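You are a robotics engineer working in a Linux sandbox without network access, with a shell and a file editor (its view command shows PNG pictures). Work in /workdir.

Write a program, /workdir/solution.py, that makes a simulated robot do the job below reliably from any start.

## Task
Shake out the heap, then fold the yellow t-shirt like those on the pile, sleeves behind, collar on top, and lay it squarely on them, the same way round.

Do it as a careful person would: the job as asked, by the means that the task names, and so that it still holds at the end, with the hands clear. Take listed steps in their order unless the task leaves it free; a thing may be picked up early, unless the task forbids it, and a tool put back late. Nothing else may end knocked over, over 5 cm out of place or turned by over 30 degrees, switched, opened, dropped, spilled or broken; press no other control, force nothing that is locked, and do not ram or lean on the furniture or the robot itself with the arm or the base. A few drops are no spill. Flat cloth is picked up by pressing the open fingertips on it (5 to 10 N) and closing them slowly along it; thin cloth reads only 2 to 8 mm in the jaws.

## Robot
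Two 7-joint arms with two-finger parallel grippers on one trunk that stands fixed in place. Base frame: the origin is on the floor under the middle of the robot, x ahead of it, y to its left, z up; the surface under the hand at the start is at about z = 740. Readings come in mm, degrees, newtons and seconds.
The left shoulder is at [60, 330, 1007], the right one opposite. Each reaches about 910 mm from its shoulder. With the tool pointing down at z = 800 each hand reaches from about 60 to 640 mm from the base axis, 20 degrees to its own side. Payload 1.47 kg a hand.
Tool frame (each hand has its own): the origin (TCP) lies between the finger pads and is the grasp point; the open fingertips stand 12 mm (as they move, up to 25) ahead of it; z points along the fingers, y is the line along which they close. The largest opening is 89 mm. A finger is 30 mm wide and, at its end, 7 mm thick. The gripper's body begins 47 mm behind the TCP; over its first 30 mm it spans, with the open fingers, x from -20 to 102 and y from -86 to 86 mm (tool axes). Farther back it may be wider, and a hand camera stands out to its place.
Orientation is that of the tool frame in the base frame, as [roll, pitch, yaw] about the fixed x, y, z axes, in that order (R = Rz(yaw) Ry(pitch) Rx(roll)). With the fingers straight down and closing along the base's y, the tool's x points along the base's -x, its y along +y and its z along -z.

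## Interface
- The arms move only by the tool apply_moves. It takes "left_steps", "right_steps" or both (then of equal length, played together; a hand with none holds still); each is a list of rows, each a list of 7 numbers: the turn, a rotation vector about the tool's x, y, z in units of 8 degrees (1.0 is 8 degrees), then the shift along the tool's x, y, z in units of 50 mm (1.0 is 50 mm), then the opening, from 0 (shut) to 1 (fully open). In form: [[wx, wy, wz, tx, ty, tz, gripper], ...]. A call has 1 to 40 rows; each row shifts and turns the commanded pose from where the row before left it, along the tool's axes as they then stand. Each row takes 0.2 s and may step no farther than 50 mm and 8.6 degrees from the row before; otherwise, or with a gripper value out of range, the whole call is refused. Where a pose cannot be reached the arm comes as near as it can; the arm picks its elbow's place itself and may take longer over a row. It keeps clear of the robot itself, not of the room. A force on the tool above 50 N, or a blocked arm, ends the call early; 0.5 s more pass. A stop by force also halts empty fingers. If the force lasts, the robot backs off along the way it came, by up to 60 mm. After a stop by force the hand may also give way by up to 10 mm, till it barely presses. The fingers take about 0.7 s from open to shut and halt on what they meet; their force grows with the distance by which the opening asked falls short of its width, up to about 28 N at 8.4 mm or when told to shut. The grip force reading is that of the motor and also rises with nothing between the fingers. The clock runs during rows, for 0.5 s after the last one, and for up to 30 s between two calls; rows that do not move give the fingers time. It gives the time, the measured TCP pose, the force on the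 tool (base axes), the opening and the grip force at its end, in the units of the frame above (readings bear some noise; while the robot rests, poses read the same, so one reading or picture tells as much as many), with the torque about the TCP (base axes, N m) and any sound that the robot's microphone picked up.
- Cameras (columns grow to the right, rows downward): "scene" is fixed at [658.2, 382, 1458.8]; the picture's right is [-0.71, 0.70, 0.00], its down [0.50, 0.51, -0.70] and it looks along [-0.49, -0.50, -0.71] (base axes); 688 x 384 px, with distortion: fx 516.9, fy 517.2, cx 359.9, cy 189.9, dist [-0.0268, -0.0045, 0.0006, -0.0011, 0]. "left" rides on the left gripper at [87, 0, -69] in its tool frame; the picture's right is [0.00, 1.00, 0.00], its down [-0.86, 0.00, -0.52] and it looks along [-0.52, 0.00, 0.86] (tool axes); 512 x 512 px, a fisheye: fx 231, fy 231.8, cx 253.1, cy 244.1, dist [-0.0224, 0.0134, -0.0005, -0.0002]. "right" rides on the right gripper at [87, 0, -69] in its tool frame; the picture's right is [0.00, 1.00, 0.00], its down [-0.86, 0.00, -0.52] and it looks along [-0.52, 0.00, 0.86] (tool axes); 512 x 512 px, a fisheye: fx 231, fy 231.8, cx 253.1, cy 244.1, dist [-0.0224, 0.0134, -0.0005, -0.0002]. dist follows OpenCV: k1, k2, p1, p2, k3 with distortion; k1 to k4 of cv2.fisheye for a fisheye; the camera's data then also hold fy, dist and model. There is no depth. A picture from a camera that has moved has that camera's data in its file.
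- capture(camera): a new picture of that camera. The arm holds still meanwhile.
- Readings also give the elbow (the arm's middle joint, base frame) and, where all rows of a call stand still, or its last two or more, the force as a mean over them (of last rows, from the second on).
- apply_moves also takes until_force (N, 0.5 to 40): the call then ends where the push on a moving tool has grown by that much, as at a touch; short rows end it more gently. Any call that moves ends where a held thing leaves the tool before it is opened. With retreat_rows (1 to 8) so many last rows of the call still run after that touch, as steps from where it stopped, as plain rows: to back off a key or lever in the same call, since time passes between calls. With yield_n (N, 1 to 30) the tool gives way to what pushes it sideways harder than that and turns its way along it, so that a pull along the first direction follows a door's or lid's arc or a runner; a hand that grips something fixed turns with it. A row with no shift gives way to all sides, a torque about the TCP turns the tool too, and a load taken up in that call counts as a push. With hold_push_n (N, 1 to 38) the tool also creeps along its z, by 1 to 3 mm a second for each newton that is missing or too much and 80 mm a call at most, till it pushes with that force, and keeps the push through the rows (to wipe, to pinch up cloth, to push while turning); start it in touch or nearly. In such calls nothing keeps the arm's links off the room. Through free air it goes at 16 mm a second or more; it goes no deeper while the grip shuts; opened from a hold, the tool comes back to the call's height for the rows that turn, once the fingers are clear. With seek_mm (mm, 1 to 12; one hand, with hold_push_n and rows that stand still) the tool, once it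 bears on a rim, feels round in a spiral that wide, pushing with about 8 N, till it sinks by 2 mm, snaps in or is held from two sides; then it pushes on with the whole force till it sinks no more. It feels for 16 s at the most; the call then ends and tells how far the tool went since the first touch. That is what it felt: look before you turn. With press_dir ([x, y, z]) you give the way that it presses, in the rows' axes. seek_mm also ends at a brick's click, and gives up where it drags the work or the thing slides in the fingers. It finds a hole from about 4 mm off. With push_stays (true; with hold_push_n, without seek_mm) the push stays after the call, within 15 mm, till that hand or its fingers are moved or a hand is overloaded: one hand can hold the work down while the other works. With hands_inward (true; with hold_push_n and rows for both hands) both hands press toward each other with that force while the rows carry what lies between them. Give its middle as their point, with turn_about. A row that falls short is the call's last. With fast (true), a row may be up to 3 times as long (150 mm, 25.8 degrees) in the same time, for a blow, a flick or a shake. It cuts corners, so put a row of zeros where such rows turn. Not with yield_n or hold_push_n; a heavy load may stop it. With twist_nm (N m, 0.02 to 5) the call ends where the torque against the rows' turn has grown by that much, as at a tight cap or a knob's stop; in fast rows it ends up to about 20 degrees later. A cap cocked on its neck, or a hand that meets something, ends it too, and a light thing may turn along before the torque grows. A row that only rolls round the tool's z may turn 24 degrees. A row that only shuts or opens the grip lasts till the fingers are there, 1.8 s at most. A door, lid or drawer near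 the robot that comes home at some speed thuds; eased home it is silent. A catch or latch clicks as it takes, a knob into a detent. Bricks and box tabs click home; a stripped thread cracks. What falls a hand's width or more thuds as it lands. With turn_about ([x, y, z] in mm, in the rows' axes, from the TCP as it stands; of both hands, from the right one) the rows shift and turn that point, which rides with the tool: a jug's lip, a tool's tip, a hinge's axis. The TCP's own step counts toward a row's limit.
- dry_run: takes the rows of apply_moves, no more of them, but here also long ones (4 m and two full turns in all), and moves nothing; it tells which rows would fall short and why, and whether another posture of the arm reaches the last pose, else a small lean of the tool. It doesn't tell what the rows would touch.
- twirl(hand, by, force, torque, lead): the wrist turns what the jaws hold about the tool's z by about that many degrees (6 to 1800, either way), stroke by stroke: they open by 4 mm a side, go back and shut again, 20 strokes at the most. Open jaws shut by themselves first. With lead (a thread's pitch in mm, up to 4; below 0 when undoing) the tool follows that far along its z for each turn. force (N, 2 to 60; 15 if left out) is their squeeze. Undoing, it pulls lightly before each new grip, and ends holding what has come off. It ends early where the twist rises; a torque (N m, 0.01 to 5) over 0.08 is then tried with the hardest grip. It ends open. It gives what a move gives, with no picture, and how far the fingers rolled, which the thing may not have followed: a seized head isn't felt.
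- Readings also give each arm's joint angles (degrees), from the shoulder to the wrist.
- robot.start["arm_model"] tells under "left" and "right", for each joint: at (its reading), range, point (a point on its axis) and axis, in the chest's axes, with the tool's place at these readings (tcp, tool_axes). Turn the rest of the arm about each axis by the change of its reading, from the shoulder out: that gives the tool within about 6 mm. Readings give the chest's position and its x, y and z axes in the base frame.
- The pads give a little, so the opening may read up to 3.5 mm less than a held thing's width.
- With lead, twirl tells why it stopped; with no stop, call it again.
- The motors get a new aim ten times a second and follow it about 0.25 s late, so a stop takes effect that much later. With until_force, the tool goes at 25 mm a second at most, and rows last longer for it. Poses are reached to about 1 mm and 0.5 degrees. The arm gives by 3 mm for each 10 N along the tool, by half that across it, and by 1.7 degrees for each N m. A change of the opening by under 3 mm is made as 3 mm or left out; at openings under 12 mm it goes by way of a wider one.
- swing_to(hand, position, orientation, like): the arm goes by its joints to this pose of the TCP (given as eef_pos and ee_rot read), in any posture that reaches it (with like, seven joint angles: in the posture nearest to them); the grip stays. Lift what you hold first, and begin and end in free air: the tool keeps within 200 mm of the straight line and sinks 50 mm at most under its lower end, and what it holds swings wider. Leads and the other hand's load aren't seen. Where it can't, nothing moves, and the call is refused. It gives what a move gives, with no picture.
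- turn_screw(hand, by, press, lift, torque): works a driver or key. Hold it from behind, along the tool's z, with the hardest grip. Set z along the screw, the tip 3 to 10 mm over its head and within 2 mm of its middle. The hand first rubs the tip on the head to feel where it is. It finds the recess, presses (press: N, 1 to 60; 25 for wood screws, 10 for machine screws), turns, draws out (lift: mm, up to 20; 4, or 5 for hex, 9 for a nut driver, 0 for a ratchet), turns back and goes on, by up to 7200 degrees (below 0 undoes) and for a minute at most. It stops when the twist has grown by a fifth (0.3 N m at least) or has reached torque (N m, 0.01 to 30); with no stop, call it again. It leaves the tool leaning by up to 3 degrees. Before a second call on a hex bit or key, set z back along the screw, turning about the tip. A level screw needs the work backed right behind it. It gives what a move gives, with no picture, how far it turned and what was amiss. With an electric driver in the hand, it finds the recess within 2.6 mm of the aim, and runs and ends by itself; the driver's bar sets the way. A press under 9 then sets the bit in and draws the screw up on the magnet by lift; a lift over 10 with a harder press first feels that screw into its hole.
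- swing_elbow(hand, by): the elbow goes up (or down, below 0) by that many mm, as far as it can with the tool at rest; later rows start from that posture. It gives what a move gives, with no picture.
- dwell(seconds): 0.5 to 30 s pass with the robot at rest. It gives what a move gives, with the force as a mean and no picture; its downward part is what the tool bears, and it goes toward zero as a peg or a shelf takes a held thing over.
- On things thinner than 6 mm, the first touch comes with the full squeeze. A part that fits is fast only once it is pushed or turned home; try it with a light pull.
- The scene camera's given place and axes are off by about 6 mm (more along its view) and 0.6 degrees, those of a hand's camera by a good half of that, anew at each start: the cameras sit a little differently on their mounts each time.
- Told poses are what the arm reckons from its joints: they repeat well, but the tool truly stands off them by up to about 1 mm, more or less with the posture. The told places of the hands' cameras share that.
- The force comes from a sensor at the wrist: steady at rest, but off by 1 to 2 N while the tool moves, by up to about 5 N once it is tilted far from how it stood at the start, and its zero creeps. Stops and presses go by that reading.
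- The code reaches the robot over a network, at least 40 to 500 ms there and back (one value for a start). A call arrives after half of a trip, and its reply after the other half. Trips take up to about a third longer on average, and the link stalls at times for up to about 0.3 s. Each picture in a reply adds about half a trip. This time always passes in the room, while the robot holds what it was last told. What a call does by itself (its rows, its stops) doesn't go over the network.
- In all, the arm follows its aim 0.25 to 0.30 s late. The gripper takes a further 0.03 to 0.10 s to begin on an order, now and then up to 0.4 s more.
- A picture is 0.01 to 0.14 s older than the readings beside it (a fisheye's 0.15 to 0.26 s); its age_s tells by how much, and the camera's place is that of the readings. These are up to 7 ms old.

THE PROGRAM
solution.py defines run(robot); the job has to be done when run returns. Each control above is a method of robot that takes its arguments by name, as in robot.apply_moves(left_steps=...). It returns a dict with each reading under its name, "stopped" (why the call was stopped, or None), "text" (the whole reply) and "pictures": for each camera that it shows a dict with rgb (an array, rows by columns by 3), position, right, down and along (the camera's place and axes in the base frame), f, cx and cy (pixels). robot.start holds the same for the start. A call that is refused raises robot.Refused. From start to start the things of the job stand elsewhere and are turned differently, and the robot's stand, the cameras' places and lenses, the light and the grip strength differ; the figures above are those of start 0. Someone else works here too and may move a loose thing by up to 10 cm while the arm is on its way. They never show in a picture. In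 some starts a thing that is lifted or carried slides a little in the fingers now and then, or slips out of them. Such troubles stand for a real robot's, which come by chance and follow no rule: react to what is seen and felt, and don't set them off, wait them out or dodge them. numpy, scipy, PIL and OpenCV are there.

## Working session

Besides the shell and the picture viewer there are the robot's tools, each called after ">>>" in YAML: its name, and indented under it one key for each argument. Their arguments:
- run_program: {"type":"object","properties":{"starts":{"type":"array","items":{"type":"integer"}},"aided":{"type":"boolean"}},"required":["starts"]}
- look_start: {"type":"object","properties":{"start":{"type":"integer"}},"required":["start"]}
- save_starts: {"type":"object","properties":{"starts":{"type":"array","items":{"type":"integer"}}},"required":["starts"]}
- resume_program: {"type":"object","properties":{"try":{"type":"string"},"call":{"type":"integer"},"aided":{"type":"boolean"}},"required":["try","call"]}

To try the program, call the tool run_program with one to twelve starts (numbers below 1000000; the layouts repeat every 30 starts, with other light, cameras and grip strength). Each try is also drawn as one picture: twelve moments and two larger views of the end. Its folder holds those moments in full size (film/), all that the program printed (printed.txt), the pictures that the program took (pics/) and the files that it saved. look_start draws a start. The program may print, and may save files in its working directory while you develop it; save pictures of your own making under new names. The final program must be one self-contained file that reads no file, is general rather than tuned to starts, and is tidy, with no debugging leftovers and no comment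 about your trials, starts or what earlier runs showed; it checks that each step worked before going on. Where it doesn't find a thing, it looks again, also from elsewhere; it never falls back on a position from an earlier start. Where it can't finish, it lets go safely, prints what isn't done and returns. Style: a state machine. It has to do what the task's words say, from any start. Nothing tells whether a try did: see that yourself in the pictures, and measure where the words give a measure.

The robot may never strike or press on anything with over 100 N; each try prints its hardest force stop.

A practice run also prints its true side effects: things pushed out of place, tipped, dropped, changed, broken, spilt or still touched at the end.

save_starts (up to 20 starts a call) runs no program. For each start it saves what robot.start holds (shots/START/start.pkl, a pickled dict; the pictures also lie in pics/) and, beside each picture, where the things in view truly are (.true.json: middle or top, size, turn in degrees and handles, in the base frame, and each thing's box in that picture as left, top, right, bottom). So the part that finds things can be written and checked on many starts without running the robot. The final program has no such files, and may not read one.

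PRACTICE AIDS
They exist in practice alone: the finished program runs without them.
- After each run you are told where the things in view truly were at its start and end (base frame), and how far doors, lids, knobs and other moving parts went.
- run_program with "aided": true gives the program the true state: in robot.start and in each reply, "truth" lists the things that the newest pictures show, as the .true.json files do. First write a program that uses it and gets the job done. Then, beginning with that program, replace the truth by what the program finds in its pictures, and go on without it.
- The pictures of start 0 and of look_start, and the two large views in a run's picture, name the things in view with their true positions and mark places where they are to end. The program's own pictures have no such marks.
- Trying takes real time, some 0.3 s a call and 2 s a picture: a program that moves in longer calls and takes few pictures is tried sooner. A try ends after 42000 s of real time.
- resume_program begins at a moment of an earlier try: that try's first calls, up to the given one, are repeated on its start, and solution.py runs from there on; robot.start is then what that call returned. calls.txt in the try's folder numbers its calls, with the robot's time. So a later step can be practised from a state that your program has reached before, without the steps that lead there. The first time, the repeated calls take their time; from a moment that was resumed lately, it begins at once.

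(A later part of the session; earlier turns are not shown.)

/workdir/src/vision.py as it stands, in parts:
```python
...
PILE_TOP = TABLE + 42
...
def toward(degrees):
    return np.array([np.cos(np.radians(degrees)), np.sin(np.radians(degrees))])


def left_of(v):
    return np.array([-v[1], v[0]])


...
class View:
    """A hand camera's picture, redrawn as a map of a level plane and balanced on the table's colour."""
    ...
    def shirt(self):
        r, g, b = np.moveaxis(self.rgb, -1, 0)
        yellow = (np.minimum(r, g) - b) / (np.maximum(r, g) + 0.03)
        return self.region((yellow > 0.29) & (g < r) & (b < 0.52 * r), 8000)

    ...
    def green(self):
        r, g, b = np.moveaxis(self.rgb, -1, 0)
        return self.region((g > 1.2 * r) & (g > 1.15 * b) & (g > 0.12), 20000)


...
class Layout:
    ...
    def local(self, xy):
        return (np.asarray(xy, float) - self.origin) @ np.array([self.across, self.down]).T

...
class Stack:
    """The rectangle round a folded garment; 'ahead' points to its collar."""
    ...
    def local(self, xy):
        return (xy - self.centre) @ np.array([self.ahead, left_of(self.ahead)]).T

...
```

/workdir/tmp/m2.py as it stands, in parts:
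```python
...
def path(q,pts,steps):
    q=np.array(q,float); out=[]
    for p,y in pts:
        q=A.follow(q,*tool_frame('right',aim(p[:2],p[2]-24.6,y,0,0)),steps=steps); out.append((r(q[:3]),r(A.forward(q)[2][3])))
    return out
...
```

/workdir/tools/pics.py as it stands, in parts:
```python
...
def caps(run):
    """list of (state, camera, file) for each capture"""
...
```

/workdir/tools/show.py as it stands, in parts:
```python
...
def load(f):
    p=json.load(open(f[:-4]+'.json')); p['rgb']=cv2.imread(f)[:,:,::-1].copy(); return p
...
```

```bash
cd /workdir; cat src/vision.py
```

```text
import cv2
import numpy as np
from scipy import ndimage

TABLE = 740.0
PILE_TOP = TABLE + 42

# Outline of the flat shirt: u runs across it, v from the collar down to the hem.
NECK, SHOULDER, SLEEVE, CUFF, ARMPIT, HEM = np.array(
    [(51, 0), (133, 45), (255, 112), (204, 193), (164, 183), (161, 420)], float)
HALF_OUTLINE = np.array([(0, 20), (28, 15), NECK, SHOULDER, SLEEVE, CUFF, ARMPIT, HEM])
OUTLINE = np.vstack([HALF_OUTLINE, HALF_OUTLINE[:0:-1] * (-1, 1)])
NECKLINE = np.array([61.0, 75.0])


def unit(v):
    v = np.asarray(v, float)
    return v / max(np.linalg.norm(v), 1e-9)


def heading(v):
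    return np.degrees(np.arctan2(v[1], v[0]))


def toward(degrees):
    return np.array([np.cos(np.radians(degrees)), np.sin(np.radians(degrees))])


def left_of(v):
    return np.array([-v[1], v[0]])


def wrapped(degrees):
    return (degrees + 180) % 360 - 180


def along(polygon, spacing):
    """Evenly spaced points round a closed polygon."""
    ring = np.vstack([polygon, polygon[:1]])
    run = np.r_[0, np.cumsum(np.linalg.norm(np.diff(ring, axis=0), axis=1))]
    at = np.arange(0, run[-1], spacing)
    return np.stack([np.interp(at, run, ring[:, k]) for k in (0, 1)], 1)


def sample(grid, index):
    values = ndimage.map_coordinates(grid, index.reshape(-1, 2).T, order=1, mode='nearest')
    return values.reshape(index.shape[:-1])


class Field:
    """Signed distance in mm to the edge of a region, negative inside it."""

    def __init__(self, mask, origin, cell):
        inside = ndimage.distance_transform_edt(mask)
        outside = ndimage.distance_transform_edt(~mask)
        self.values = np.where(mask, 0.5 - inside, outside - 0.5) * cell
        self.origin, self.cell = np.asarray(origin, float), cell

    def __call__(self, points):
        return sample(self.values, (np.asarray(points, float) - self.origin) / self.cell)


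def outline_field():
    origin = np.array([-420, -200])
    mask = np.zeros((840, 840), np.uint8)
    cv2.fillPoly(mask, [np.round(OUTLINE - origin)[:, ::-1].astype(np.int32)], 1)
    return Field(mask > 0, origin, 1.0)


class View:
    """A hand camera's picture, redrawn as a map of a level plane and balanced on the table's colour."""
    ORIGIN = np.array([110.0, -560.0])
    CELL = 2.0
    SHAPE = (350, 530)

    def __init__(self, picture, height=TABLE + 2):
        self.xy = np.moveaxis(np.indices(self.SHAPE), 0, -1) * self.CELL + self.ORIGIN
        rays = np.dstack([self.xy, np.full(self.SHAPE, height)]) - picture['position']
        x, y, z = (rays @ np.asarray(picture[k]) for k in ('right', 'down', 'along'))
        radius = np.hypot(x, y) + 1e-9
        angle = np.arctan2(radius, z)
        bent = angle * np.polyval(np.r_[picture['dist'][3::-1], 1], angle ** 2)
        column = (picture['cx'] + picture['f'] * bent * x / radius).astype(np.float32)
        row = (picture['cy'] + picture['fy'] * bent * y / radius).astype(np.float32)
        rgb = cv2.GaussianBlur(np.asarray(picture['rgb'], np.float32), (0, 0), 0.6)
        rgb = cv2.remap(rgb, column, row, cv2.INTER_LINEAR)
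        self.seen = (angle < 1.1) & (self.xy[..., 0] > 130)
        table = rgb[self.seen & (self.xy[..., 0] > 200) & (self.xy[..., 1] > -490) & (self.xy[..., 1] < 350)]
        low, high = np.percentile(table[:, 2], [65, 92])
        self.rgb = rgb / np.median(table[(table[:, 2] >= low) & (table[:, 2] <= high)], axis=0)

    def region(self, mask, least):
        """The largest patch of the mask, if it covers so many square mm."""
        mask = ndimage.binary_opening(mask & self.seen, iterations=2)
        mask = ndimage.binary_closing(mask, iterations=2)
        labels, count = ndimage.label(mask)
        if not count:
            return None
        mask = ndimage.binary_fill_holes(labels == 1 + np.argmax(np.bincount(labels.ravel())[1:]))
        return Region(self, mask) if mask.sum() * self.CELL ** 2 >= least else None

    def shirt(self):
        r, g, b = np.moveaxis(self.rgb, -1, 0)
        yellow = (np.minimum(r, g) - b) / (np.maximum(r, g) + 0.03)
        return self.region((yellow > 0.29) & (g < r) & (b < 0.52 * r), 8000)

    def things(self, within):
        """Where something other than the bare table shows, in a part of the view."""
        light, dark = self.rgb.max(-1), self.rgb.min(-1)
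        labels = ndimage.label(ndimage.binary_opening(within & ((dark < 0.72 * light) | (light < 0.66)), iterations=4))[0]
        return (labels > 0) & (np.bincount(labels.ravel())[labels] * self.CELL ** 2 > 3000)

    def green(self):
        r, g, b = np.moveaxis(self.rgb, -1, 0)
        return self.region((g > 1.2 * r) & (g > 1.15 * b) & (g > 0.12), 20000)


class Region:
    """A patch of a view."""

    def __init__(self, view, mask):
        self.view, self.mask = view, mask
        self.points = view.xy[mask]
        self.area = len(self.points) * view.CELL ** 2
        self.centre = self.points.mean(0)
        self.distance = Field(mask, view.ORIGIN, view.CELL)
        ring = max(cv2.findContours(mask.astype(np.uint8), cv2.RETR_EXTERNAL, cv2.CHAIN_APPROX_NONE)[0], key=len)
        self.edge = along(ring[:, 0, ::-1] * view.CELL + view.ORIGIN, 4)

    def near(self, point, radius):
        return self.points[np.linalg.norm(self.points - point, axis=1) < radius]

    def sharpest_corner(self, place, reach):
        """The point of the edge near a place that has the least cloth round it."""
        points = self.edge[np.linalg.norm(self.edge - place, axis=1) < reach]
        cloth = [sum(len(self.near(point, radius)) / radius ** 2 for radius in (16, 32)) for point in points]
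        return points[int(np.argmin(cloth))] if cloth else None

    def farthest(self, direction):
        return self.edge[np.argmax(self.edge @ direction)]

    def ends(self):
        """The two points that lie farthest apart."""
        apart = np.linalg.norm(self.edge[:, None] - self.edge, axis=2)
        return self.edge[list(np.unravel_index(apart.argmax(), apart.shape))]

    def inward(self, tip):
        return unit(self.near(tip, 40).mean(0) - tip)

    def rim(self, point, outward, reach=40):
        """Where a line through a point near the edge leaves the patch."""
        points = point + np.arange(reach, -reach, -1)[:, None] * outward
        inside = self.distance(points) < 0
        return points[np.argmax(inside)] if inside.any() else point

    def corner(self, point, outward, radius=35):
        """The tip near a point that stands out farthest."""
        near = self.near(point, radius)
        if len(near) < 10:
            return None
        lead = near @ outward
        return near[lead > lead.max() - 2].mean(0)

    def straight_edge(self, start, end, outward):
        """The ends of the straight line that the edge follows near a stretch, or None if it isn't straight there."""
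        stretch = np.linspace(start, end, 15)
        offsets = np.array([(self.rim(point, outward) - point) @ outward for point in stretch])
        line = np.polyval(np.polyfit(np.arange(15), offsets, 1), np.arange(15))
        if np.abs(offsets - line).max() > 15 or np.abs(line).max() > 30:
            return None
        return (stretch + line[:, None] * outward)[[0, -1]]

    def shows_print(self):
        """Whether the dark print on the shirt's chest is in sight."""
        rgb = self.view.rgb[self.distance.values < -12]
        return np.sum(rgb[:, 2] > 0.9 * rgb[:, 0]) * View.CELL ** 2 > 200


class Layout:
    """The flat shirt's outline, fitted to a patch of which a part may be folded away."""
    FIELD = outline_field()

    def __init__(self, region, origin, angle):
        self.region = region
        self.place(np.r_[origin, angle])
        for scale in (14, 9, 6, 4):
            for _ in range(4):
                self.refine(scale)
        gaps = self.FIELD(self.local(region.edge))
        self.score = self.merit(gaps, 5).sum() * 4

    @staticmethod
    def merit(gaps, scale):
        return np.exp(-0.5 * (gaps / scale) ** 2) - np.clip((gaps - 2 * scale) / 15, 0, 2)

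    @classmethod
    def fit(cls, region):
        cell, found = 6.0, []
        edge = np.zeros((130, 130), np.float32)
        corner = region.centre - 65 * cell
        np.add.at(edge, tuple(np.clip(np.round((region.edge - corner) / cell).astype(int), 0, 129).T), 1)
        grid = (np.moveaxis(np.indices((131, 131)), 0, -1) - 65) * cell
        middle = np.array([0, HEM[1] / 2])
        for angle in range(0, 360, 5):
            axes = np.array([toward(angle), left_of(toward(angle))])
            kernel = cls.merit(cls.FIELD(grid @ axes.T + middle), 8).astype(np.float32)
            score = cv2.filter2D(edge, -1, kernel, borderType=cv2.BORDER_CONSTANT)[35:95, 35:95]
            best = np.array(np.unravel_index(score.argmax(), score.shape)) + 35
            found.append((score.max(), corner + best * cell - middle @ axes, angle))
        found.sort(key=lambda f: -f[0])
        return max((cls(region, origin, angle) for _, origin, angle in found[:8]), key=lambda f: f.score)

    def place(self, pose):
        self.pose, self.origin = pose, pose[:2]
        self.across = toward(pose[2])
        self.down = left_of(self.across)

    def world(self, uv):
        return self.origin + np.asarray(uv, float) @ np.array([self.across, self.down])

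    def local(self, xy):
        return (np.asarray(xy, float) - self.origin) @ np.array([self.across, self.down]).T

    def refine(self, scale):
        uv = self.local(self.region.edge)
        gap = self.FIELD(uv)
        slope = np.stack([self.FIELD(uv + d) - self.FIELD(uv - d) for d in 2 * np.eye(2)], 1) / 4
        normal = slope @ np.array([self.across, self.down])
        arm = self.region.edge - self.origin
        rate = np.c_[normal, np.radians(arm[:, 0] * normal[:, 1] - arm[:, 1] * normal[:, 0])]
        weighted = rate.T / (1 + (gap / scale) ** 2) ** 2
        self.place(self.pose + np.linalg.solve(weighted @ rate + 0.5 * np.eye(3), weighted @ gap))

    def match(self, side, start, end, tolerance=9):
        """The share of the outline between two of its corners, on one side, that the patch follows."""
        points = (start + np.linspace(0.04, 0.96, 24)[:, None] * (end - start)) * (side, 1)
        return np.mean(np.abs(self.region.distance(self.world(points))) < tolerance)

    def hem(self):
        """The hem's two corners, if it lies straight and open."""
        region = self.region
        corners = [region.corner(self.world(HEM * (side, 1)), side * self.across + self.down, 70) for side in (1, -1)]
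        if any(corner is None for corner in corners) or not 275 < np.linalg.norm(corners[0] - corners[1]) < 350:
            return None
        down = left_of(unit(corners[0] - corners[1]))
        lines = [np.linspace(*corners, 20), *(np.linspace(corner, corner - 100 * down, 8) for corner in corners)]
        return corners if np.abs(region.distance(np.vstack(lines))).max() < 24 else None

    def collar(self):
        """The point midway between the two peaks beside the neck."""
        across, shifts = np.arange(-100, 101, 2.0), np.arange(-24, 25)
        top = [self.local(self.region.rim(self.world((u, 20)), -self.down, 70))[1] for u in across]
        top = ndimage.gaussian_filter1d(top, 1.5)
        peaks = sum(weight * np.interp(shifts + side * NECK[0] + beside, across, top)
                    for side in (1, -1) for beside, weight in ((-22, 1), (0, -2), (22, 1)))
        shift = shifts[peaks.argmax()]
        return self.world((shift, np.interp([shift - NECK[0], shift + NECK[0]], across, top).mean()))

    def shows_front(self):
        """Whether the print or the front's deep neckline is in sight."""
        return self.region.shows_print() or max(self.neckline(side) for side in (1, -1)) > 0.008

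    def neckline(self, side):
        """How much darker the cloth is along one half of the front's neckline than beside it."""
        view = self.region.view
        light = np.log(view.rgb[..., :2].sum(-1) + 0.02)
        angles = np.radians(np.linspace(-5, 65, 24))
        normals = np.c_[side * np.sin(angles), np.cos(angles)]
        arcs = normals * NECKLINE + np.moveaxis(np.mgrid[-10:11:2, -8:15:2], 0, -1).reshape(-1, 1, 2)
        inner, seam, outer = (sample(light, (self.world(arcs + off * normals) - view.ORIGIN) / view.CELL)
                              for off in (-5, 0, 5))
        return np.percentile(np.minimum(inner, outer) - seam, 30, axis=1).max()

    def sleeve_tips(self):
        """The tips of both sleeves, if one sleeve lies open enough to tell where they are."""
        if self.score < 400 or all(min(self.match(side, SHOULDER, SLEEVE), self.match(side, SLEEVE, CUFF)) <= 0.6
                                   for side in (1, -1)):
            return None
        tips = [self.region.sharpest_corner(self.world(SLEEVE * (side, 1)), 75) for side in (1, -1)]
        return None if any(tip is None for tip in tips) else tips


class Stack:
    """The rectangle round a folded garment; 'ahead' points to its collar."""

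    def __init__(self, region, ahead=None):
        centre, size, angle = cv2.minAreaRect(region.points.astype(np.float32))
        axis = toward(angle if size[0] > size[1] else angle + 90)
        if ahead is not None:
            axis = max((toward(angle + 90 * k) for k in range(4)), key=lambda a: a @ ahead)
        self.region, self.centre, self.ahead = region, np.array(centre), axis
        self.square_up()
        if ahead is None and self.notch(-1) > self.notch(1):
            self.ahead = -self.ahead

    def local(self, xy):
        return (xy - self.centre) @ np.array([self.ahead, left_of(self.ahead)]).T

    def world(self, ahead, left):
        return self.centre + ahead * self.ahead + left * left_of(self.ahead)

    def square_up(self):
        """Takes the turn from the two long sides and the size from the patch's extent."""
        edge = self.local(self.region.edge)
        sides = [edge[(np.abs(edge[:, 0]) < 70) & (edge[:, 1] * s > 0)] for s in (1, -1)]
        if min(map(len, sides)) > 10:
            slope = np.mean([np.polyfit(side[:, 0], side[:, 1], 1)[0] for side in sides])
            self.ahead = unit(self.ahead + slope * left_of(self.ahead))
        low, high = np.percentile(self.local(self.region.edge), [3, 97], axis=0)
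        self.centre = self.world(*(low + high) / 2)
        self.length, self.width = high - low + View.CELL
        self.fill = self.region.area / (self.length * self.width)

    def notch(self, end):
        """How much deeper the middle of one end lies than its flanks."""
        depth = [self.region.distance(self.world(end * (self.length / 2 + 5), left)) for left in (-55, 0, 55)]
        return depth[1] - (depth[0] + depth[2]) / 2
```

```bash
cd /workdir; cat tools/mock.py; cat tmp/v6.py; cat tmp/m4.py; cat tmp/c6.py
```

```text
import sys,pickle,json; sys.path.insert(0,'/workdir/src'); sys.path.insert(0,'/workdir/tools')
from dev import *; from show import load
piles={p[0]:p[1:] for p in json.load(open('/workdir/tmp/piles.json'))}
real=View.__init__
def init(s,p,height=TABLE+2):
    s.front=p.get('front')
    if 'polys' not in p: return real(s,p,height)
    s.xy=np.moveaxis(np.indices(s.SHAPE),0,-1)*s.CELL+s.ORIGIN; s.seen=np.ones(s.SHAPE,bool); s.rgb=np.ones(s.SHAPE+(3,),'f4')
    for P,c in p['polys']: cv2.fillPoly(s.rgb,[np.round((np.array(P)-s.ORIGIN)/s.CELL)[:,::-1].astype('i4')],c)
View.__init__=init
Layout.shows_front=lambda s: bool(s.region.view.front)
Region.shows_print=lambda s: True
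Y=(.7,.55,.2); G=(.3,.46,.32)
def folded(c,a):
    a=np.array(a); return c+np.array([(111,51),(92,0),(111,-51),(90,-92),(-111,-92),(-111,92),(90,92)])@np.array([a,left_of(a)])
def clipped(c,lo,hi):
    P=along(OUTLINE,2); P=P[(P[:,0]>lo)&(P[:,0]<hi)]; return c+P
def dstate(L,Rr,S=False):
    a,b=SLEEVE*(-1,1),(SLEEVE if S else HEM); P=along(OUTLINE,2); e=unit(b-a); n=left_of(e)*(1 if S else -1)
    P=P[(P-a)@n>-1]; E=unit(L-Rr); N=-left_of(E)
    return Rr-15*E+((P-a)@e)[:,None]*E+((P-a)@n)[:,None]*N
class Mock:
    class Refused(Exception): pass
    def __init__(s,n,S=False):
        s.start=pickle.load(open(f'/workdir/shots/{n}/start.pkl','rb')); s.n=n; s.t=0; s.S=S
        s.A={h:Arm(s.start['arm_model'][h],np.array([0,0,1007])) for h in HANDS}
        s.q={h:np.array(s.start[h+'_joint angles']) for h in HANDS}; s.c={h:s.A[h].forward(s.q[h])[:2] for h in HANDS}; s.g={h:1 for h in HANDS}
        s.phase=0; s.job=None; s.off=0; s.heap=None; s.slip=None; s.calls=0; s.empty=set(); s.low=1e9; s.released={}
    def reply(s):
        pass
        d=dict(clock=s.t,stopped=None,text='')
        for h in HANDS:
            p,R,P,_=s.A[h].forward(s.q[h])
            d.update({h+'_eef_pos':p,h+'_ee_rot':Rotation.from_matrix(R).as_euler('xyz',True),h+'_wrist_force':[0],h+'_finger_gap':max(0 if h in s.empty else 3.5,89*s.g[h]),h+'_joint angles':s.q[h]})
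        return d
    def swing_to(s,hand,position,orientation,like):
        s.q[hand]=np.array(like); s.c[hand]=s.A[hand].forward(s.q[hand])[:2]; s.t+=1.8; return s.reply()
    def apply_moves(s,fast=False,hold_push_n=None,until_force=None,**k):
        s.calls+=1; s.closed=getattr(s,'closed',[])+[s.calls]*bool(s.g['left']==0 and not hold_push_n); cut=None; s.empty={h for h in s.empty if s.g[h]==0}
        if s.slip and s.calls==s.slip[0] and s.g[s.slip[1]]==0 and not hold_push_n: cut=s.slip[2]; s.empty.add(s.slip[1]); s.slipped=True
        for h in HANDS:
            rows=k.get(h+'_steps'); 
            if rows and cut: rows=rows[:max(1,int(cut*len(rows)))]
            if not rows: continue
            if until_force: rows=rows[:-1] or rows
            assert len(rows)<=40; n=len(rows); p,R=s.c[h]; m=3 if fast else 1; assert not(fast and hold_push_n)
            if hold_push_n: p=p-(0,0,4)
            for w in np.array(rows):
                assert np.linalg.norm(w[:3])*8<=8.6*m and np.linalg.norm(w[3:6])<=m and 0<=w[6]<=1,w
                if s.g[h]==0 and w[6]>0: s.released[h]=p[:2]
                p=p+R@w[3:6]*50; R=R@Rotation.from_rotvec(w[:3]*8,degrees=True).as_matrix(); s.q[h]=s.A[h].follow(s.q[h],p,R); s.g[h]=w[6]
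                e=np.linalg.norm(s.A[h].forward(s.q[h])[0]-p)
                if e>1: log('   IK',h,e)
            s.c[h]=(p,R)
        s.t+=n*.2+.8; return s.reply()
    def capture(s,camera):
        R='/workdir/runs/'; x,y,hd=piles[s.n]; pile=(folded(np.array([x,y]),toward(hd)),G)
        edge=max((np.array([x,y])+e*115*toward(hd)+110*toward(hd+90))[1] for e in(1,-1)); c=np.clip(edge+235,75,100)
        fr=traceback.extract_stack(); names=[f.name for f in fr]
        def F(lo=-999,hi=999):
            P=along(OUTLINE,2); P=P[(P[:,0]>lo)&(P[:,0]<hi)]; return np.c_[HEM_X+420-P[:,1],c+P[:,0]]
        rect=lambda x0,x1,y0,y1:[(x0,y0),(x1,y0),(x1,y1),(x0,y1)]
        T=(rect(223,523,362,612),(.9,.75,.5)); K=(rect(563,687,279,435),(.4,.4,.4)); sc=lambda *P,**k:dict(polys=[pile,T,K]+[(p,Y) for p in P],**k)
        st=[x for x in s.job.states if x in('so','spr','tr','fs','sta','do','ins')]; last=st[-1] if st else None
        if camera=='scene': p=None
        elif 'find_pile' in names: p=dict(polys=[pile])
        elif 'tuck' in names: s.sides=getattr(s,'sides',0)+1; p=sc(F(hi=90) if s.sides%2==1 else F(-90,90))
        elif 'stack' in names: p=sc(F(-90,90))
        elif 'fault' in names or last=='ins': p=dict(polys=[(pile[0]+(0,s.off),Y)]); s.off=0 if 'fetch' in names else s.off
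        elif last in(None,'do'): p=s.heap and sc(s.heap()) or load(sorted(__import__('glob').glob(R+'010_start%d/pics/*_left.png'%(12+s.n%2)))[1]); s.sides=0
        elif last=='so': p=sc(rect(250,515,c-160,c+160),rect(250,300,c-220,c+220))
        elif last=='tr': p=sc(rect(250,570,-55,200),rect(200,560,170,260))
        else: p=sc(F(),front=not(s.S and 'tr' not in st))
        return dict(s.reply(),pictures={camera:p})
if __name__=='__main__':
    o=eval('dict(%s)'%(sys.argv[2] if len(sys.argv)>2 else ''))
    go(Mock(int(sys.argv[1]),o.get('S')),**o)
"""strip / hang / final scene / final top sheet"""
import sys; sys.path.insert(0,'/workdir/tools')
from pics import *
b=sys.argv[1]; ims=[]; S=int(sys.argv[4]) if len(sys.argv)>4 else 250
def crop(f,S):
    im=cv2.imread(f); h=cv2.cvtColor(im,cv2.COLOR_BGR2HSV); m=ndimage.binary_opening((h[...,0]>14)&(h[...,0]<28)&(h[...,1]>175),iterations=2)
    l,k=ndimage.label(m)
    if not k: return cv2.resize(im,(S,S))
    m=l==1+np.argmax(np.bincount(l.ravel())[1:]); y,x=np.nonzero(m); R=int(max(np.ptp(y),np.ptp(x))*.6+14); cx,cy=(x.min()+x.max())//2,(y.min()+y.max())//2
    im=cv2.copyMakeBorder(im,R,R,R,R,0)[cy:cy+2*R,cx:cx+2*R]; return cv2.resize(cv2.convertScaleAbs(im,alpha=1.5),(S,S),interpolation=cv2.INTER_CUBIC)
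for n in eval(sys.argv[2]):
    C=caps(f'/workdir/runs/{b}_start{n}'); t=open(f'/workdir/runs/{b}_start{n}/log.txt').read()
    i=[k for k,c in enumerate(C) if c[0]=='stack']
    if not i: continue
    row=[tile(C[i[0]-3],S,box=(190,710,-160,360)),tile(C[i[0]-1],S,box=(190,710,-160,360))]
    row+=[crop(c[2],S) for c in C[i[0]:] if c[1]=='scene'][:2]
    ins=[c for c in C if c[0]=='inspect' and c[1]=='right']
    if ins:
        v=View(load(ins[0][2]),PILE_TOP+12); y=v.shirt().centre
        T=json.loads(re.findall(r'TRUTH (.*)',t)[0]); g=[x for x in T if 'green' in x['name']]; Y=[x for x in T if 'yellow' in x['name']][0]
        P=[]; pts=[]
        if g:
            a=toward(g[0]['yaw']+90); A=np.array([a,left_of(a)]); c=np.array(g[0]['centre'][:2]); P=[(c+np.array([(1,1),(1,-1),(-1,-1),(-1,1)])*(114.5,94.5)@A,(255,0,0))]
            pts=[(p[:2],(0,0,255)) for p in Y['corners']+[Y['neck']]]+[(p[:2],(0,255,0)) for p in Y['own_corners']]
            loc=lambda p:np.round(np.r_[(np.array(p[:2])-c)@A.T,p[2]-782]).astype(int).tolist()
            m=re.findall(r'carry.*pile \[(.*?)\] (\S+)',t)[0]
            print(n,list(eval(t.splitlines()[0]).values()),'corners',*[loc(p) for p in Y['corners']],'neck',loc(Y['neck']),'top',Y['top_z'],'pile err',loc(eval(m[0])+(0,))[:2],round(float(m[1])-g[0]['yaw']-90,1))
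        row.append(np.ascontiguousarray(draw(v,P,pts,text=str(n),box=(int(y[0])-160,int(y[0])+160,int(y[1])-160,int(y[1])+160),size=S)))
    row=[cv2.resize(t,(S,S)) for t in row]; row+=[np.zeros((S,S,3),'u1')]*(5-len(row)); ims+=row
sheet(ims,5,'/workdir/tmp/%s.png'%sys.argv[3])
import sys,io,contextlib,re; sys.path.insert(0,'tools'); sys.path.insert(0,'.')
from mock import *
import solution
BASE=dict(OPT)
for n in (eval(sys.argv[1]) if len(sys.argv)>1 else solution.V):
    OPT.clear(); OPT.update(BASE)
    with contextlib.redirect_stdout(io.StringIO()) as f: go(Mock(n%30,n%30 in (0,2,4,9,10,13,14,15,16,17,21,26,28,29)),solution.J,limit=400,**dict(solution.options(n),snap=0))
    t=f.getvalue(); print(n,t.splitlines()[-1][:200],re.findall(r't=([\d.]+)',t)[-1],*re.findall(r'MARGIN (\[.*?\])',t),*re.findall(r'MISHAP.*|IK.*',t)[:3])
import sys; sys.path.insert(0,'/workdir/tools')
from pics import *
for b in sys.argv[1].split(','):
  for run in sorted(glob.glob(f'/workdir/runs/{b}_start*')):
    C=[c for c in caps(run) if c[1]=='left']; i=[k for k,c in enumerate(C) if c[0]=='fold_sides']
    if len(i)<2: continue
    t=open(run+'/log.txt').read(); out=[]
    for k in (i[0]-1,):
        T=np.array(eval(re.search(r'\n%d cap left\n +T (\[\[.*?\]\])'%C[k][3],t)[1]))
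        R=View(load(C[k][2])).shirt(); L=Layout.fit(R); c0=L.collar(); hem=np.array(L.hem())
        print(run[-11:],'collar err',(c0-T[4,:2]).round(),'hem err',(hem.mean(0)-T[:2,:2].mean(0)).round())
```

```bash
cd /workdir; ls runs/017_start61 runs/017_start61/pics; cat runs/017_start61/log.txt | cut -c1-400 | tail -50
```

```text
runs/017_start61:
calls.txt
film
film.png
log.txt
pics
printed.txt
solution.py

runs/017_start61/pics:
000_left.json
000_left.png
000_right.json
000_right.png
000_scene.json
000_scene.png
005_right.json
005_right.png
007_left.json
007_left.png
023_left.json
023_left.png
034_left.json
034_left.png
043_left.json
043_left.png
053_left.json
053_left.png
062_left.json
062_left.png
065_right.json
065_right.png
067_right.json
067_right.png
072_scene.json
072_scene.png
079_right.json
079_right.png
080_scene.json
080_scene.png
     T [[236, 217, 742], [242, -80, 752], [536, -118, 741], [526, 231, 741], [657, 61, 742]] 0.9 772.0 C [[236, 217, 742], [238, -81, 742], [609, -107, 754], [612, 221, 746]]
   fit 1102 area 1367 [672, 66, 90] front True hem 300 [[7, 0, 10, 10], [7, 0, 10, 10]]
== fold_sides
   crease [[651, 151], [246, 166]]
33 ap8 t=84.3 l[631,155,768] F[0,0,1] g31.8|r[270,164,769] F[1,-1,4] g32.5 e[216,-193,1220] j[33,36,37] m[46,102]  
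34 ap8 t=86.5 l[632,141,768] F[0,2,6] g3.1|r[269,151,769] F[0,2,6] g5.2 e[213,-201,1227] j[31,34,38] m[79,214]  
35 ap18 t=90.8 l[632,169,766] F[0,-1,2] g3.1|r[268,177,767] F[0,-1,3] g3.1 e[191,-75,1088] j[57,65,30] m[42,175]  
36 ap3 t=93.2 l[633,190,780] F[0,-1,1] g19.2|r[268,197,780] F[0,0,0] g19.2 e[186,-75,1095] j[58,64,31] m[62,339]  
37 ap6 t=96.0 l[390,110,1155] F[0,0,0] g31.5|r[421,-197,1124] F[0,0,0] g32.5 e[19,-317,1302] j[1,-18,16] m[42,93]  
38 sw0 t=98.0 l[390,110,1160] F[0,0,0] g31.5|r[421,-197,1124] F[0,0,0] g32.5 e[19,-317,1301] j[1,-18,16]   
39 cap left
     T [[243, 135, 742], [244, -64, 752], [537, -121, 741], [565, 40, 741], [660, 72, 742]] 0.73 770.0 C [[245, 167, 747], [239, -65, 743], [609, -97, 751], [649, 161, 751]]
   lies   [[653, 173], [250, 179]] off [22, 13]
   crease [[650, 0], [247, -4]]
40 ap8 t=101.4 l[267,-2,770] F[0,0,1] g31.5|r[644,-2,768] F[0,0,1] g32.5 e[309,-230,1135] j[19,55,17] m[117,98]  
41 ap8 t=103.7 l[269,9,769] F[0,-1,5] g3.1|r[647,12,767] F[0,-1,7] g3.1 e[310,-222,1126] j[20,57,17] m[136,184]  
42 ap18 t=108.0 l[266,-17,767] F[1,1,2] g3.1|r[646,-16,766] F[0,1,2] g3.1 e[325,-341,1143] j[-10,55,38] m[93,73]  
43 ap3 t=109.5 l[265,-40,780] F[0,0,0] g19.2|r[646,-38,778] F[0,0,0] g19.2 e[318,-354,1154] j[-13,52,39] m[124,60]  
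44 ap5 t=111.2 l[390,110,1155] F[0,-1,-1] g31.5|r[421,-201,1120] F[0,-2,-1] g31.5 e[6,-256,1290] j[-32,-24,40] m[99,45]  
45 sw0 t=112.7 l[391,110,1156] F[0,0,0] g31.5|r[420,-200,1124] F[0,0,0] g31.5 e[16,-317,1301] j[1,-18,15]   
46 cap left
     T [[250, 138, 742], [242, 59, 742], [592, 43, 749], [556, 60, 750], [660, 56, 742]] 0.48 766.0 C [[245, -9, 752], [660, -14, 752], [660, 141, 750], [255, 169, 752]]
   lies   [[665, -7], [248, -5]] off [6, 0]
== stack
47 ap1 t=114.6 l[392,111,1156] F[0,0,0] g31.5|r[420,-308,1124] F[0,0,0] g31.5 e[2,-321,1299] j[-4,-22,5] m[194,94]  
48 cap right
     T [[250, 138, 742], [242, 59, 742], [592, 43, 749], [556, 60, 750], [660, 56, 742]] 0.48 766.0 C [[245, -9, 752], [660, -14, 752], [660, 141, 750], [255, 169, 752]]
49 ap4 t=117.1 l[392,369,1157] F[0,0,0] g31.5|r[420,80,1124] F[0,0,0] g31.5 e[176,-251,1269] j[21,19,37] m[174,94]  
50 cap right
     T [[250, 138, 742], [242, 59, 742], [592, 43, 749], [556, 60, 750], [660, 56, 742]] 0.48 766.0 C [[245, -9, 752], [660, -14, 752], [660, 141, 750], [255, 169, 752]]
51 ap7 t=120.2 l[437,150,768] F[0,-1,1] g71.0|r[434,7,767] F[0,0,0] g71.0 e[236,-273,1240] j[9,30,34] m[17,127]  
52 ap13 t=124.0 l[450,149,771] F[-2,0,8] g7.7|r[448,9,769] F[-2,0,7] g7.7 e[242,-273,1236] j[8,31,34] m[17,142]  
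   carry [449, 74] -1 133 231 pile [396, -310] -5.0 [215, 178]
53 ap20 t=129.5 l[548,-255,1028] F[0,0,0] g7.3|r[534,-375,1032] F[0,0,-1] g7.7 e[110,-334,1300] j[-21,0,16] m[8,80]  
snap
54 cap scene
     T [[550, -273, 843], [519, -372, 831], [532, -326, 860], [526, -328, 889], [575, -327, 806]] 0.09 1038.0 C [[483, -400, 850], [571, -395, 807], [598, -253, 840], [523, -243, 859]]
55 ap15 t=133.3 l[314,-228,819] F[2,-2,3] g7.3|r[300,-371,818] F[2,2,3] g8.0 e[-21,-284,1290] j[-22,-28,14] m[8,80]  
56 ap3 t=135.6 l[301,-226,831] F[0,0,0] g25.9|r[289,-370,830] F[0,1,0] g26.9 e[-16,-284,1291] j[-22,-27,14] m[16,90]  
== inspect
57 ap6 t=137.8 l[390,112,1157] F[0,0,0] g30.1|r[418,-200,1122] F[0,0,0] g31.1 e[3,-237,1284] j[-39,-28,44] m[16,90]  
58 sw0 t=139.5 l[390,112,1157] F[0,0,0] g30.1|r[421,-200,1123] F[0,0,0] g31.1 e[18,-317,1301] j[1,-18,15]   
59 ap1 t=141.1 l[391,113,1158] F[0,0,0] g30.1|r[420,-308,1126] F[0,0,0] g31.1 e[-1,-321,1298] j[-4,-22,5] m[194,94]  
60 cap right
     T [[453, -255, 801], [448, -372, 794], [442, -313, 791], [411, -314, 805], [496, -326, 783]] 0.28 820.0 C [[272, -376, 796], [498, -396, 789], [497, -231, 789], [291, -213, 798]]
   RESULT None along [-116, 120] sides [(88, -85), (89, -96), (88, -83)] pile [215, 178]
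TRUTH [{"name": "yellow t-shirt", "centre": [379.0, -306.0, 796.0], "corners": [[272.0, -376.0, 796.0], [498.0, -396.0, 789.0], [497.0, -231.0, 789.0], [291.0, -213.0, 798.0]], "top_z": 820.0, "own_corners": [[453.0, -255.0, 801.0], [448.0, -372.0, 794.0], [442.0, -313.0, 791.0], [411.0, -314.0, 805.0]], "lies_open": 0.28, "neck": [496.0, -326.0, 783.0]}, {"name": "folded green t-shirt", "centre":
snap
61 cap scene
     T [[453, -255, 801], [448, -372, 794], [442, -313, 791], [411, -314, 805], [496, -326, 783]] 0.28 820.0 C [[272, -376, 796], [498, -396, 789], [497, -231, 789], [291, -213, 798]]
```

```bash
cd /workdir; python tmp/v6.py 017 "(61,68,78,82,85)" v 280
```

```text
61 [0.8, 30, 1, 0.3] corners [-108, -82, 14] [119, -78, 7] [101, 86, 7] [-106, 82, 16] neck [109, -9, 1] top 820.0 pile err [8, -3] 1.0
68 [0.8, 45, 1, 0.3] corners [-113, -96, 10] [92, -95, 14] [104, 80, 10] [-114, 85, 21] neck [102, 1, 1] top 823.0 pile err [0, 0] 1.4
78 [0.8, 30, 1, 0] corners [-109, 89, 22] [-118, -83, 21] [102, -90, 17] [104, 84, 0] neck [106, -6, 1] top 819.0 pile err [2, 9] 0.2
82 [0.8, 30, 1, 0.8] corners [-116, 89, 11] [-111, -93, 9] [110, -93, 3] [100, 103, 4] neck [116, -5, 1] top 817.0 pile err [1, 4] 1.1
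85 [0.8, 20, 1, 0.3] corners [-110, 85, 19] [-101, -94, 9] [110, -79, 9] [89, 107, -5] neck [112, 12, 1] top 818.0 pile err [6, 1] 1.6
```

View /workdir/tmp/v.png

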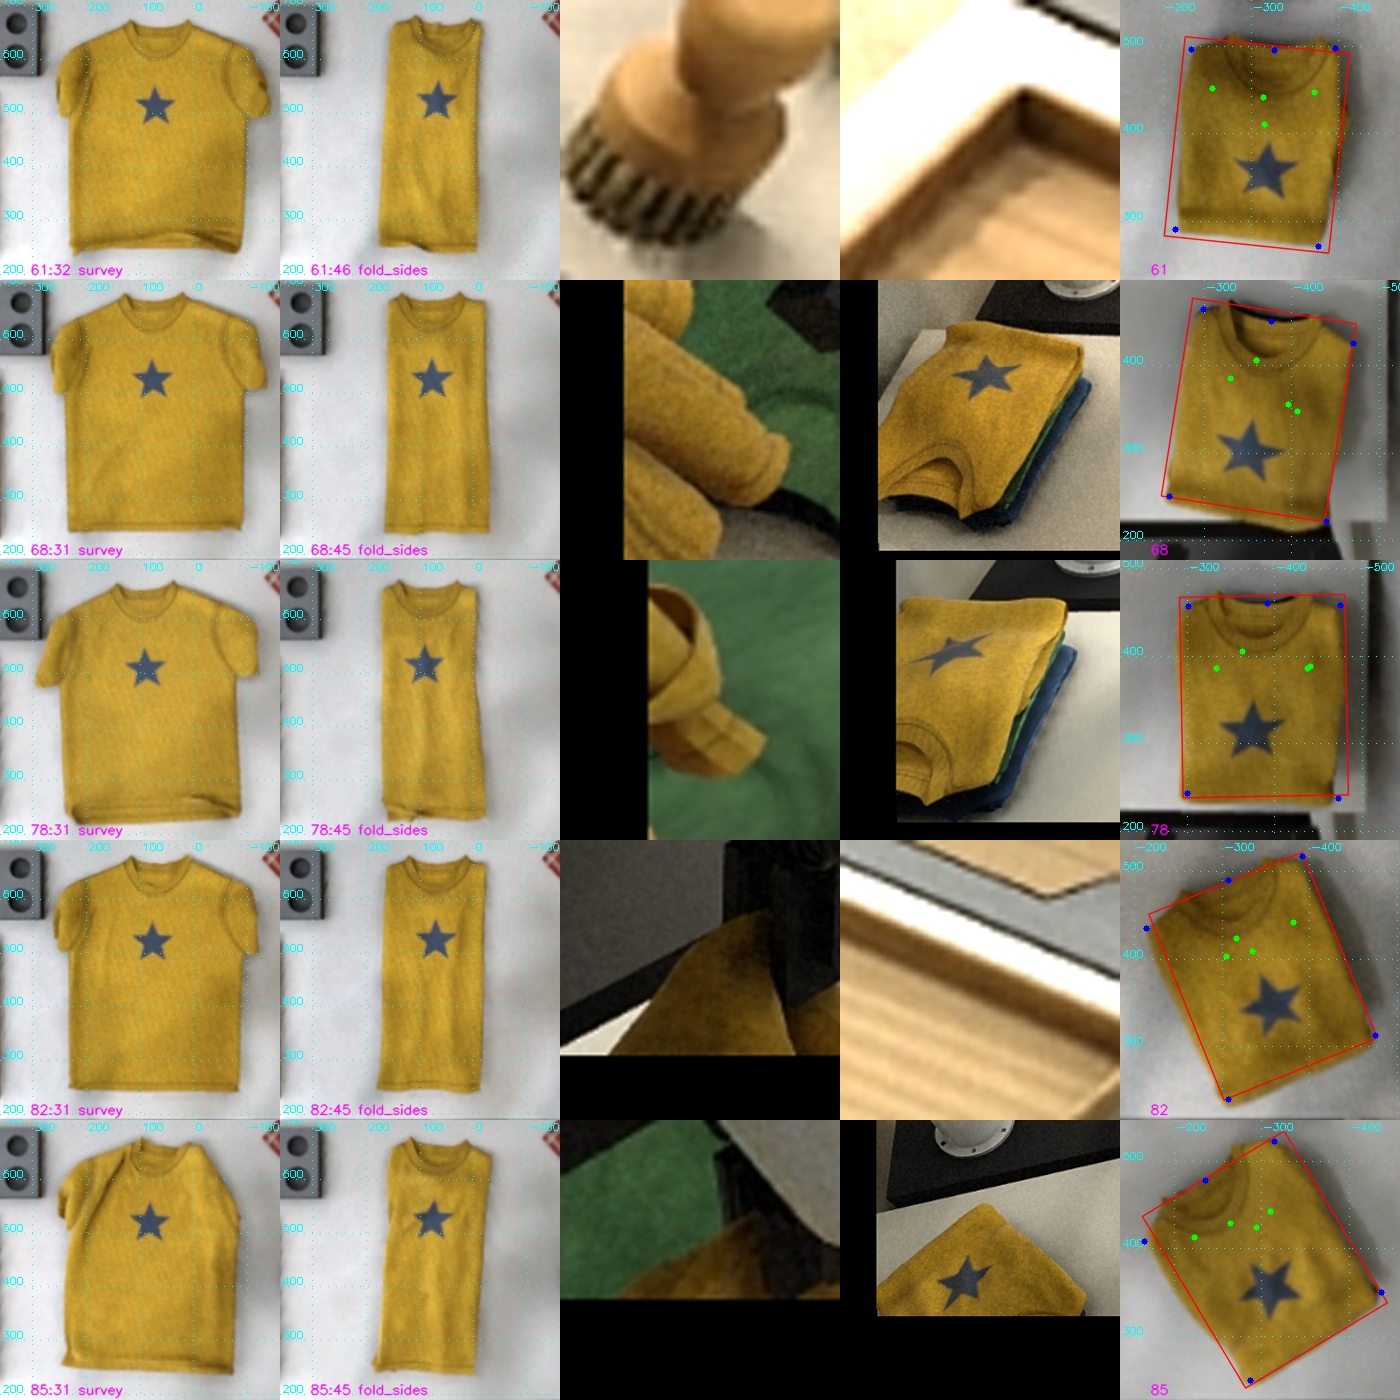

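```bash
cd /workdir; cat tools/pics.py; cat > tmp/f1.py <<'E'
import sys; sys.path.insert(0,'/workdir/tools')
from pics import *
b=sys.argv[1]
for run in sorted(glob.glob(f'/workdir/runs/{b}_start*')):
    C=caps(run); t=open(run+'/log.txt').read()
    ins=[c for c in C if c[0]=='inspect' and c[1]=='right']; st=[c for c in C if c[0]=='stack' and c[1]=='right']
    if not ins: continue
    P=Stack(View(load(st[0][2]),PILE_TOP-12).green())
    T=json.loads(re.findall(r'TRUTH (.*)',t)[0]); g=[x for x in T if 'green' in x['name']]; Y=[x for x in T if 'yellow' in x['name']][0]
    a=toward(g[0]['yaw']+90); A=np.array([a,left_of(a)]); c=np.array(g[0]['centre'][:2]); L=(np.array(Y['corners']+[Y['neck']])[:,:2]-c)@A.T
    s=run[-3:]+' truth along %4d %4d side %4d %4d'%(L[:,0].min(),L[:,0].max(),L[:,1].min(),L[:,1].max())
    for h in (12,22,30):
        y=View(load(ins[0][2]),PILE_TOP+h).shirt(); e=P.local(y.edge); s+=' | %4d %4d %4d %4d'%(e[:,0].min(),e[:,0].max(),e[:,1].min(),e[:,1].max())
    print(s,P.centre.round(),round(P.length),round(P.width))
E
python tmp/f1.py 017
```

```text
"""pictures by call number of a dev run"""
import sys,glob,json,re; sys.path.insert(0,'/workdir/tools')
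from show import *
from vision import *
def caps(run):
    """list of (state, camera, file) for each capture"""
    import os
    f=run+'/log.txt' if os.path.exists(run+'/log.txt') else run+'/printed.txt'
    files=[x for x in sorted(glob.glob(run+'/pics/*.png')) if '/000_' not in x]; out=[]; st=''
    for l in open(f):
        if l.startswith('== '): st=l[3:].strip()
        m=re.match(r'(\d+) cap (\w+)',l)
        if m and len(out)<len(files): out.append((st,'snap' if prev=='snap' and m[2]!='scene' else m[2],files[len(out)],int(m[1])))
        prev=l.strip()
    return out
def tile(c,size=400,box=(130,770,-200,440),crop=None):
    st,cam,f,n=c; p=load(f); label='%s:%d %s'%(f.split('/')[-3].split('start')[-1],n,st)
    if cam=='snap' and not crop: crop=(0,0,512,512)
    if cam=='scene' or crop:
        im=p['rgb'][:,:,::-1]
        im=im[:,152:536] if crop is None else im[crop[1]:crop[3],crop[0]:crop[2]]
        im=cv2.resize(im,(int(size*(box[3]-box[2])/(box[1]-box[0])),size),interpolation=cv2.INTER_CUBIC); cv2.putText(im,label,(30,size-6),0,.45,(255,0,255),1,cv2.LINE_AA); return im
    return np.ascontiguousarray(draw(View(p),text=label,box=box,size=size))
t61 truth along -108  118 side  -81   85 | -116  119 -100   93 | -110  119  -97   90 | -106  118  -95   89 [ 396. -310.] 215 178
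t63 truth along -122   94 side  -94   89 | -137  103  -97   88 | -131  102  -94   87 | -126  103  -92   85 [ 400. -234.] 219 181
t65 truth along -104  111 side  -96   98 | -121  119 -110  106 | -116  120 -105  105 | -110  120 -102  104 [ 368. -243.] 220 182
t67 truth along -122  105 side -114   93 | -143  116 -111   96 | -135  117 -109   93 | -129  117 -108   90 [ 338. -281.] 217 180
t68 truth along -113  103 side  -95   85 | -137  115  -99   91 | -130  116  -95   89 | -124  117  -93   88 [ 350. -362.] 218 181
t71 truth along -105  119 side -104   91 | -114  126 -106   90 | -108  125 -104   87 | -104  125 -102   85 [ 392. -301.] 219 182
t72 truth along -117  105 side -119  111 | -122  122 -120  110 | -115  122 -116  108 | -110  123 -113  106 [ 368. -231.] 219 182
t78 truth along -118  105 side  -89   88 | -126  117 -104   89 | -120  117 -100   87 | -114  119  -98   85 [ 357. -378.] 217 179
t82 truth along -116  115 side  -93  103 | -125  124 -100  101 | -119  123  -98   97 | -114  123  -97   94 [ 380. -342.] 220 183
t85 truth along -110  112 side  -94  106 | -121  120  -95  104 | -115  119  -95   99 | -111  119  -94   96 [ 393. -299.] 217 181
```

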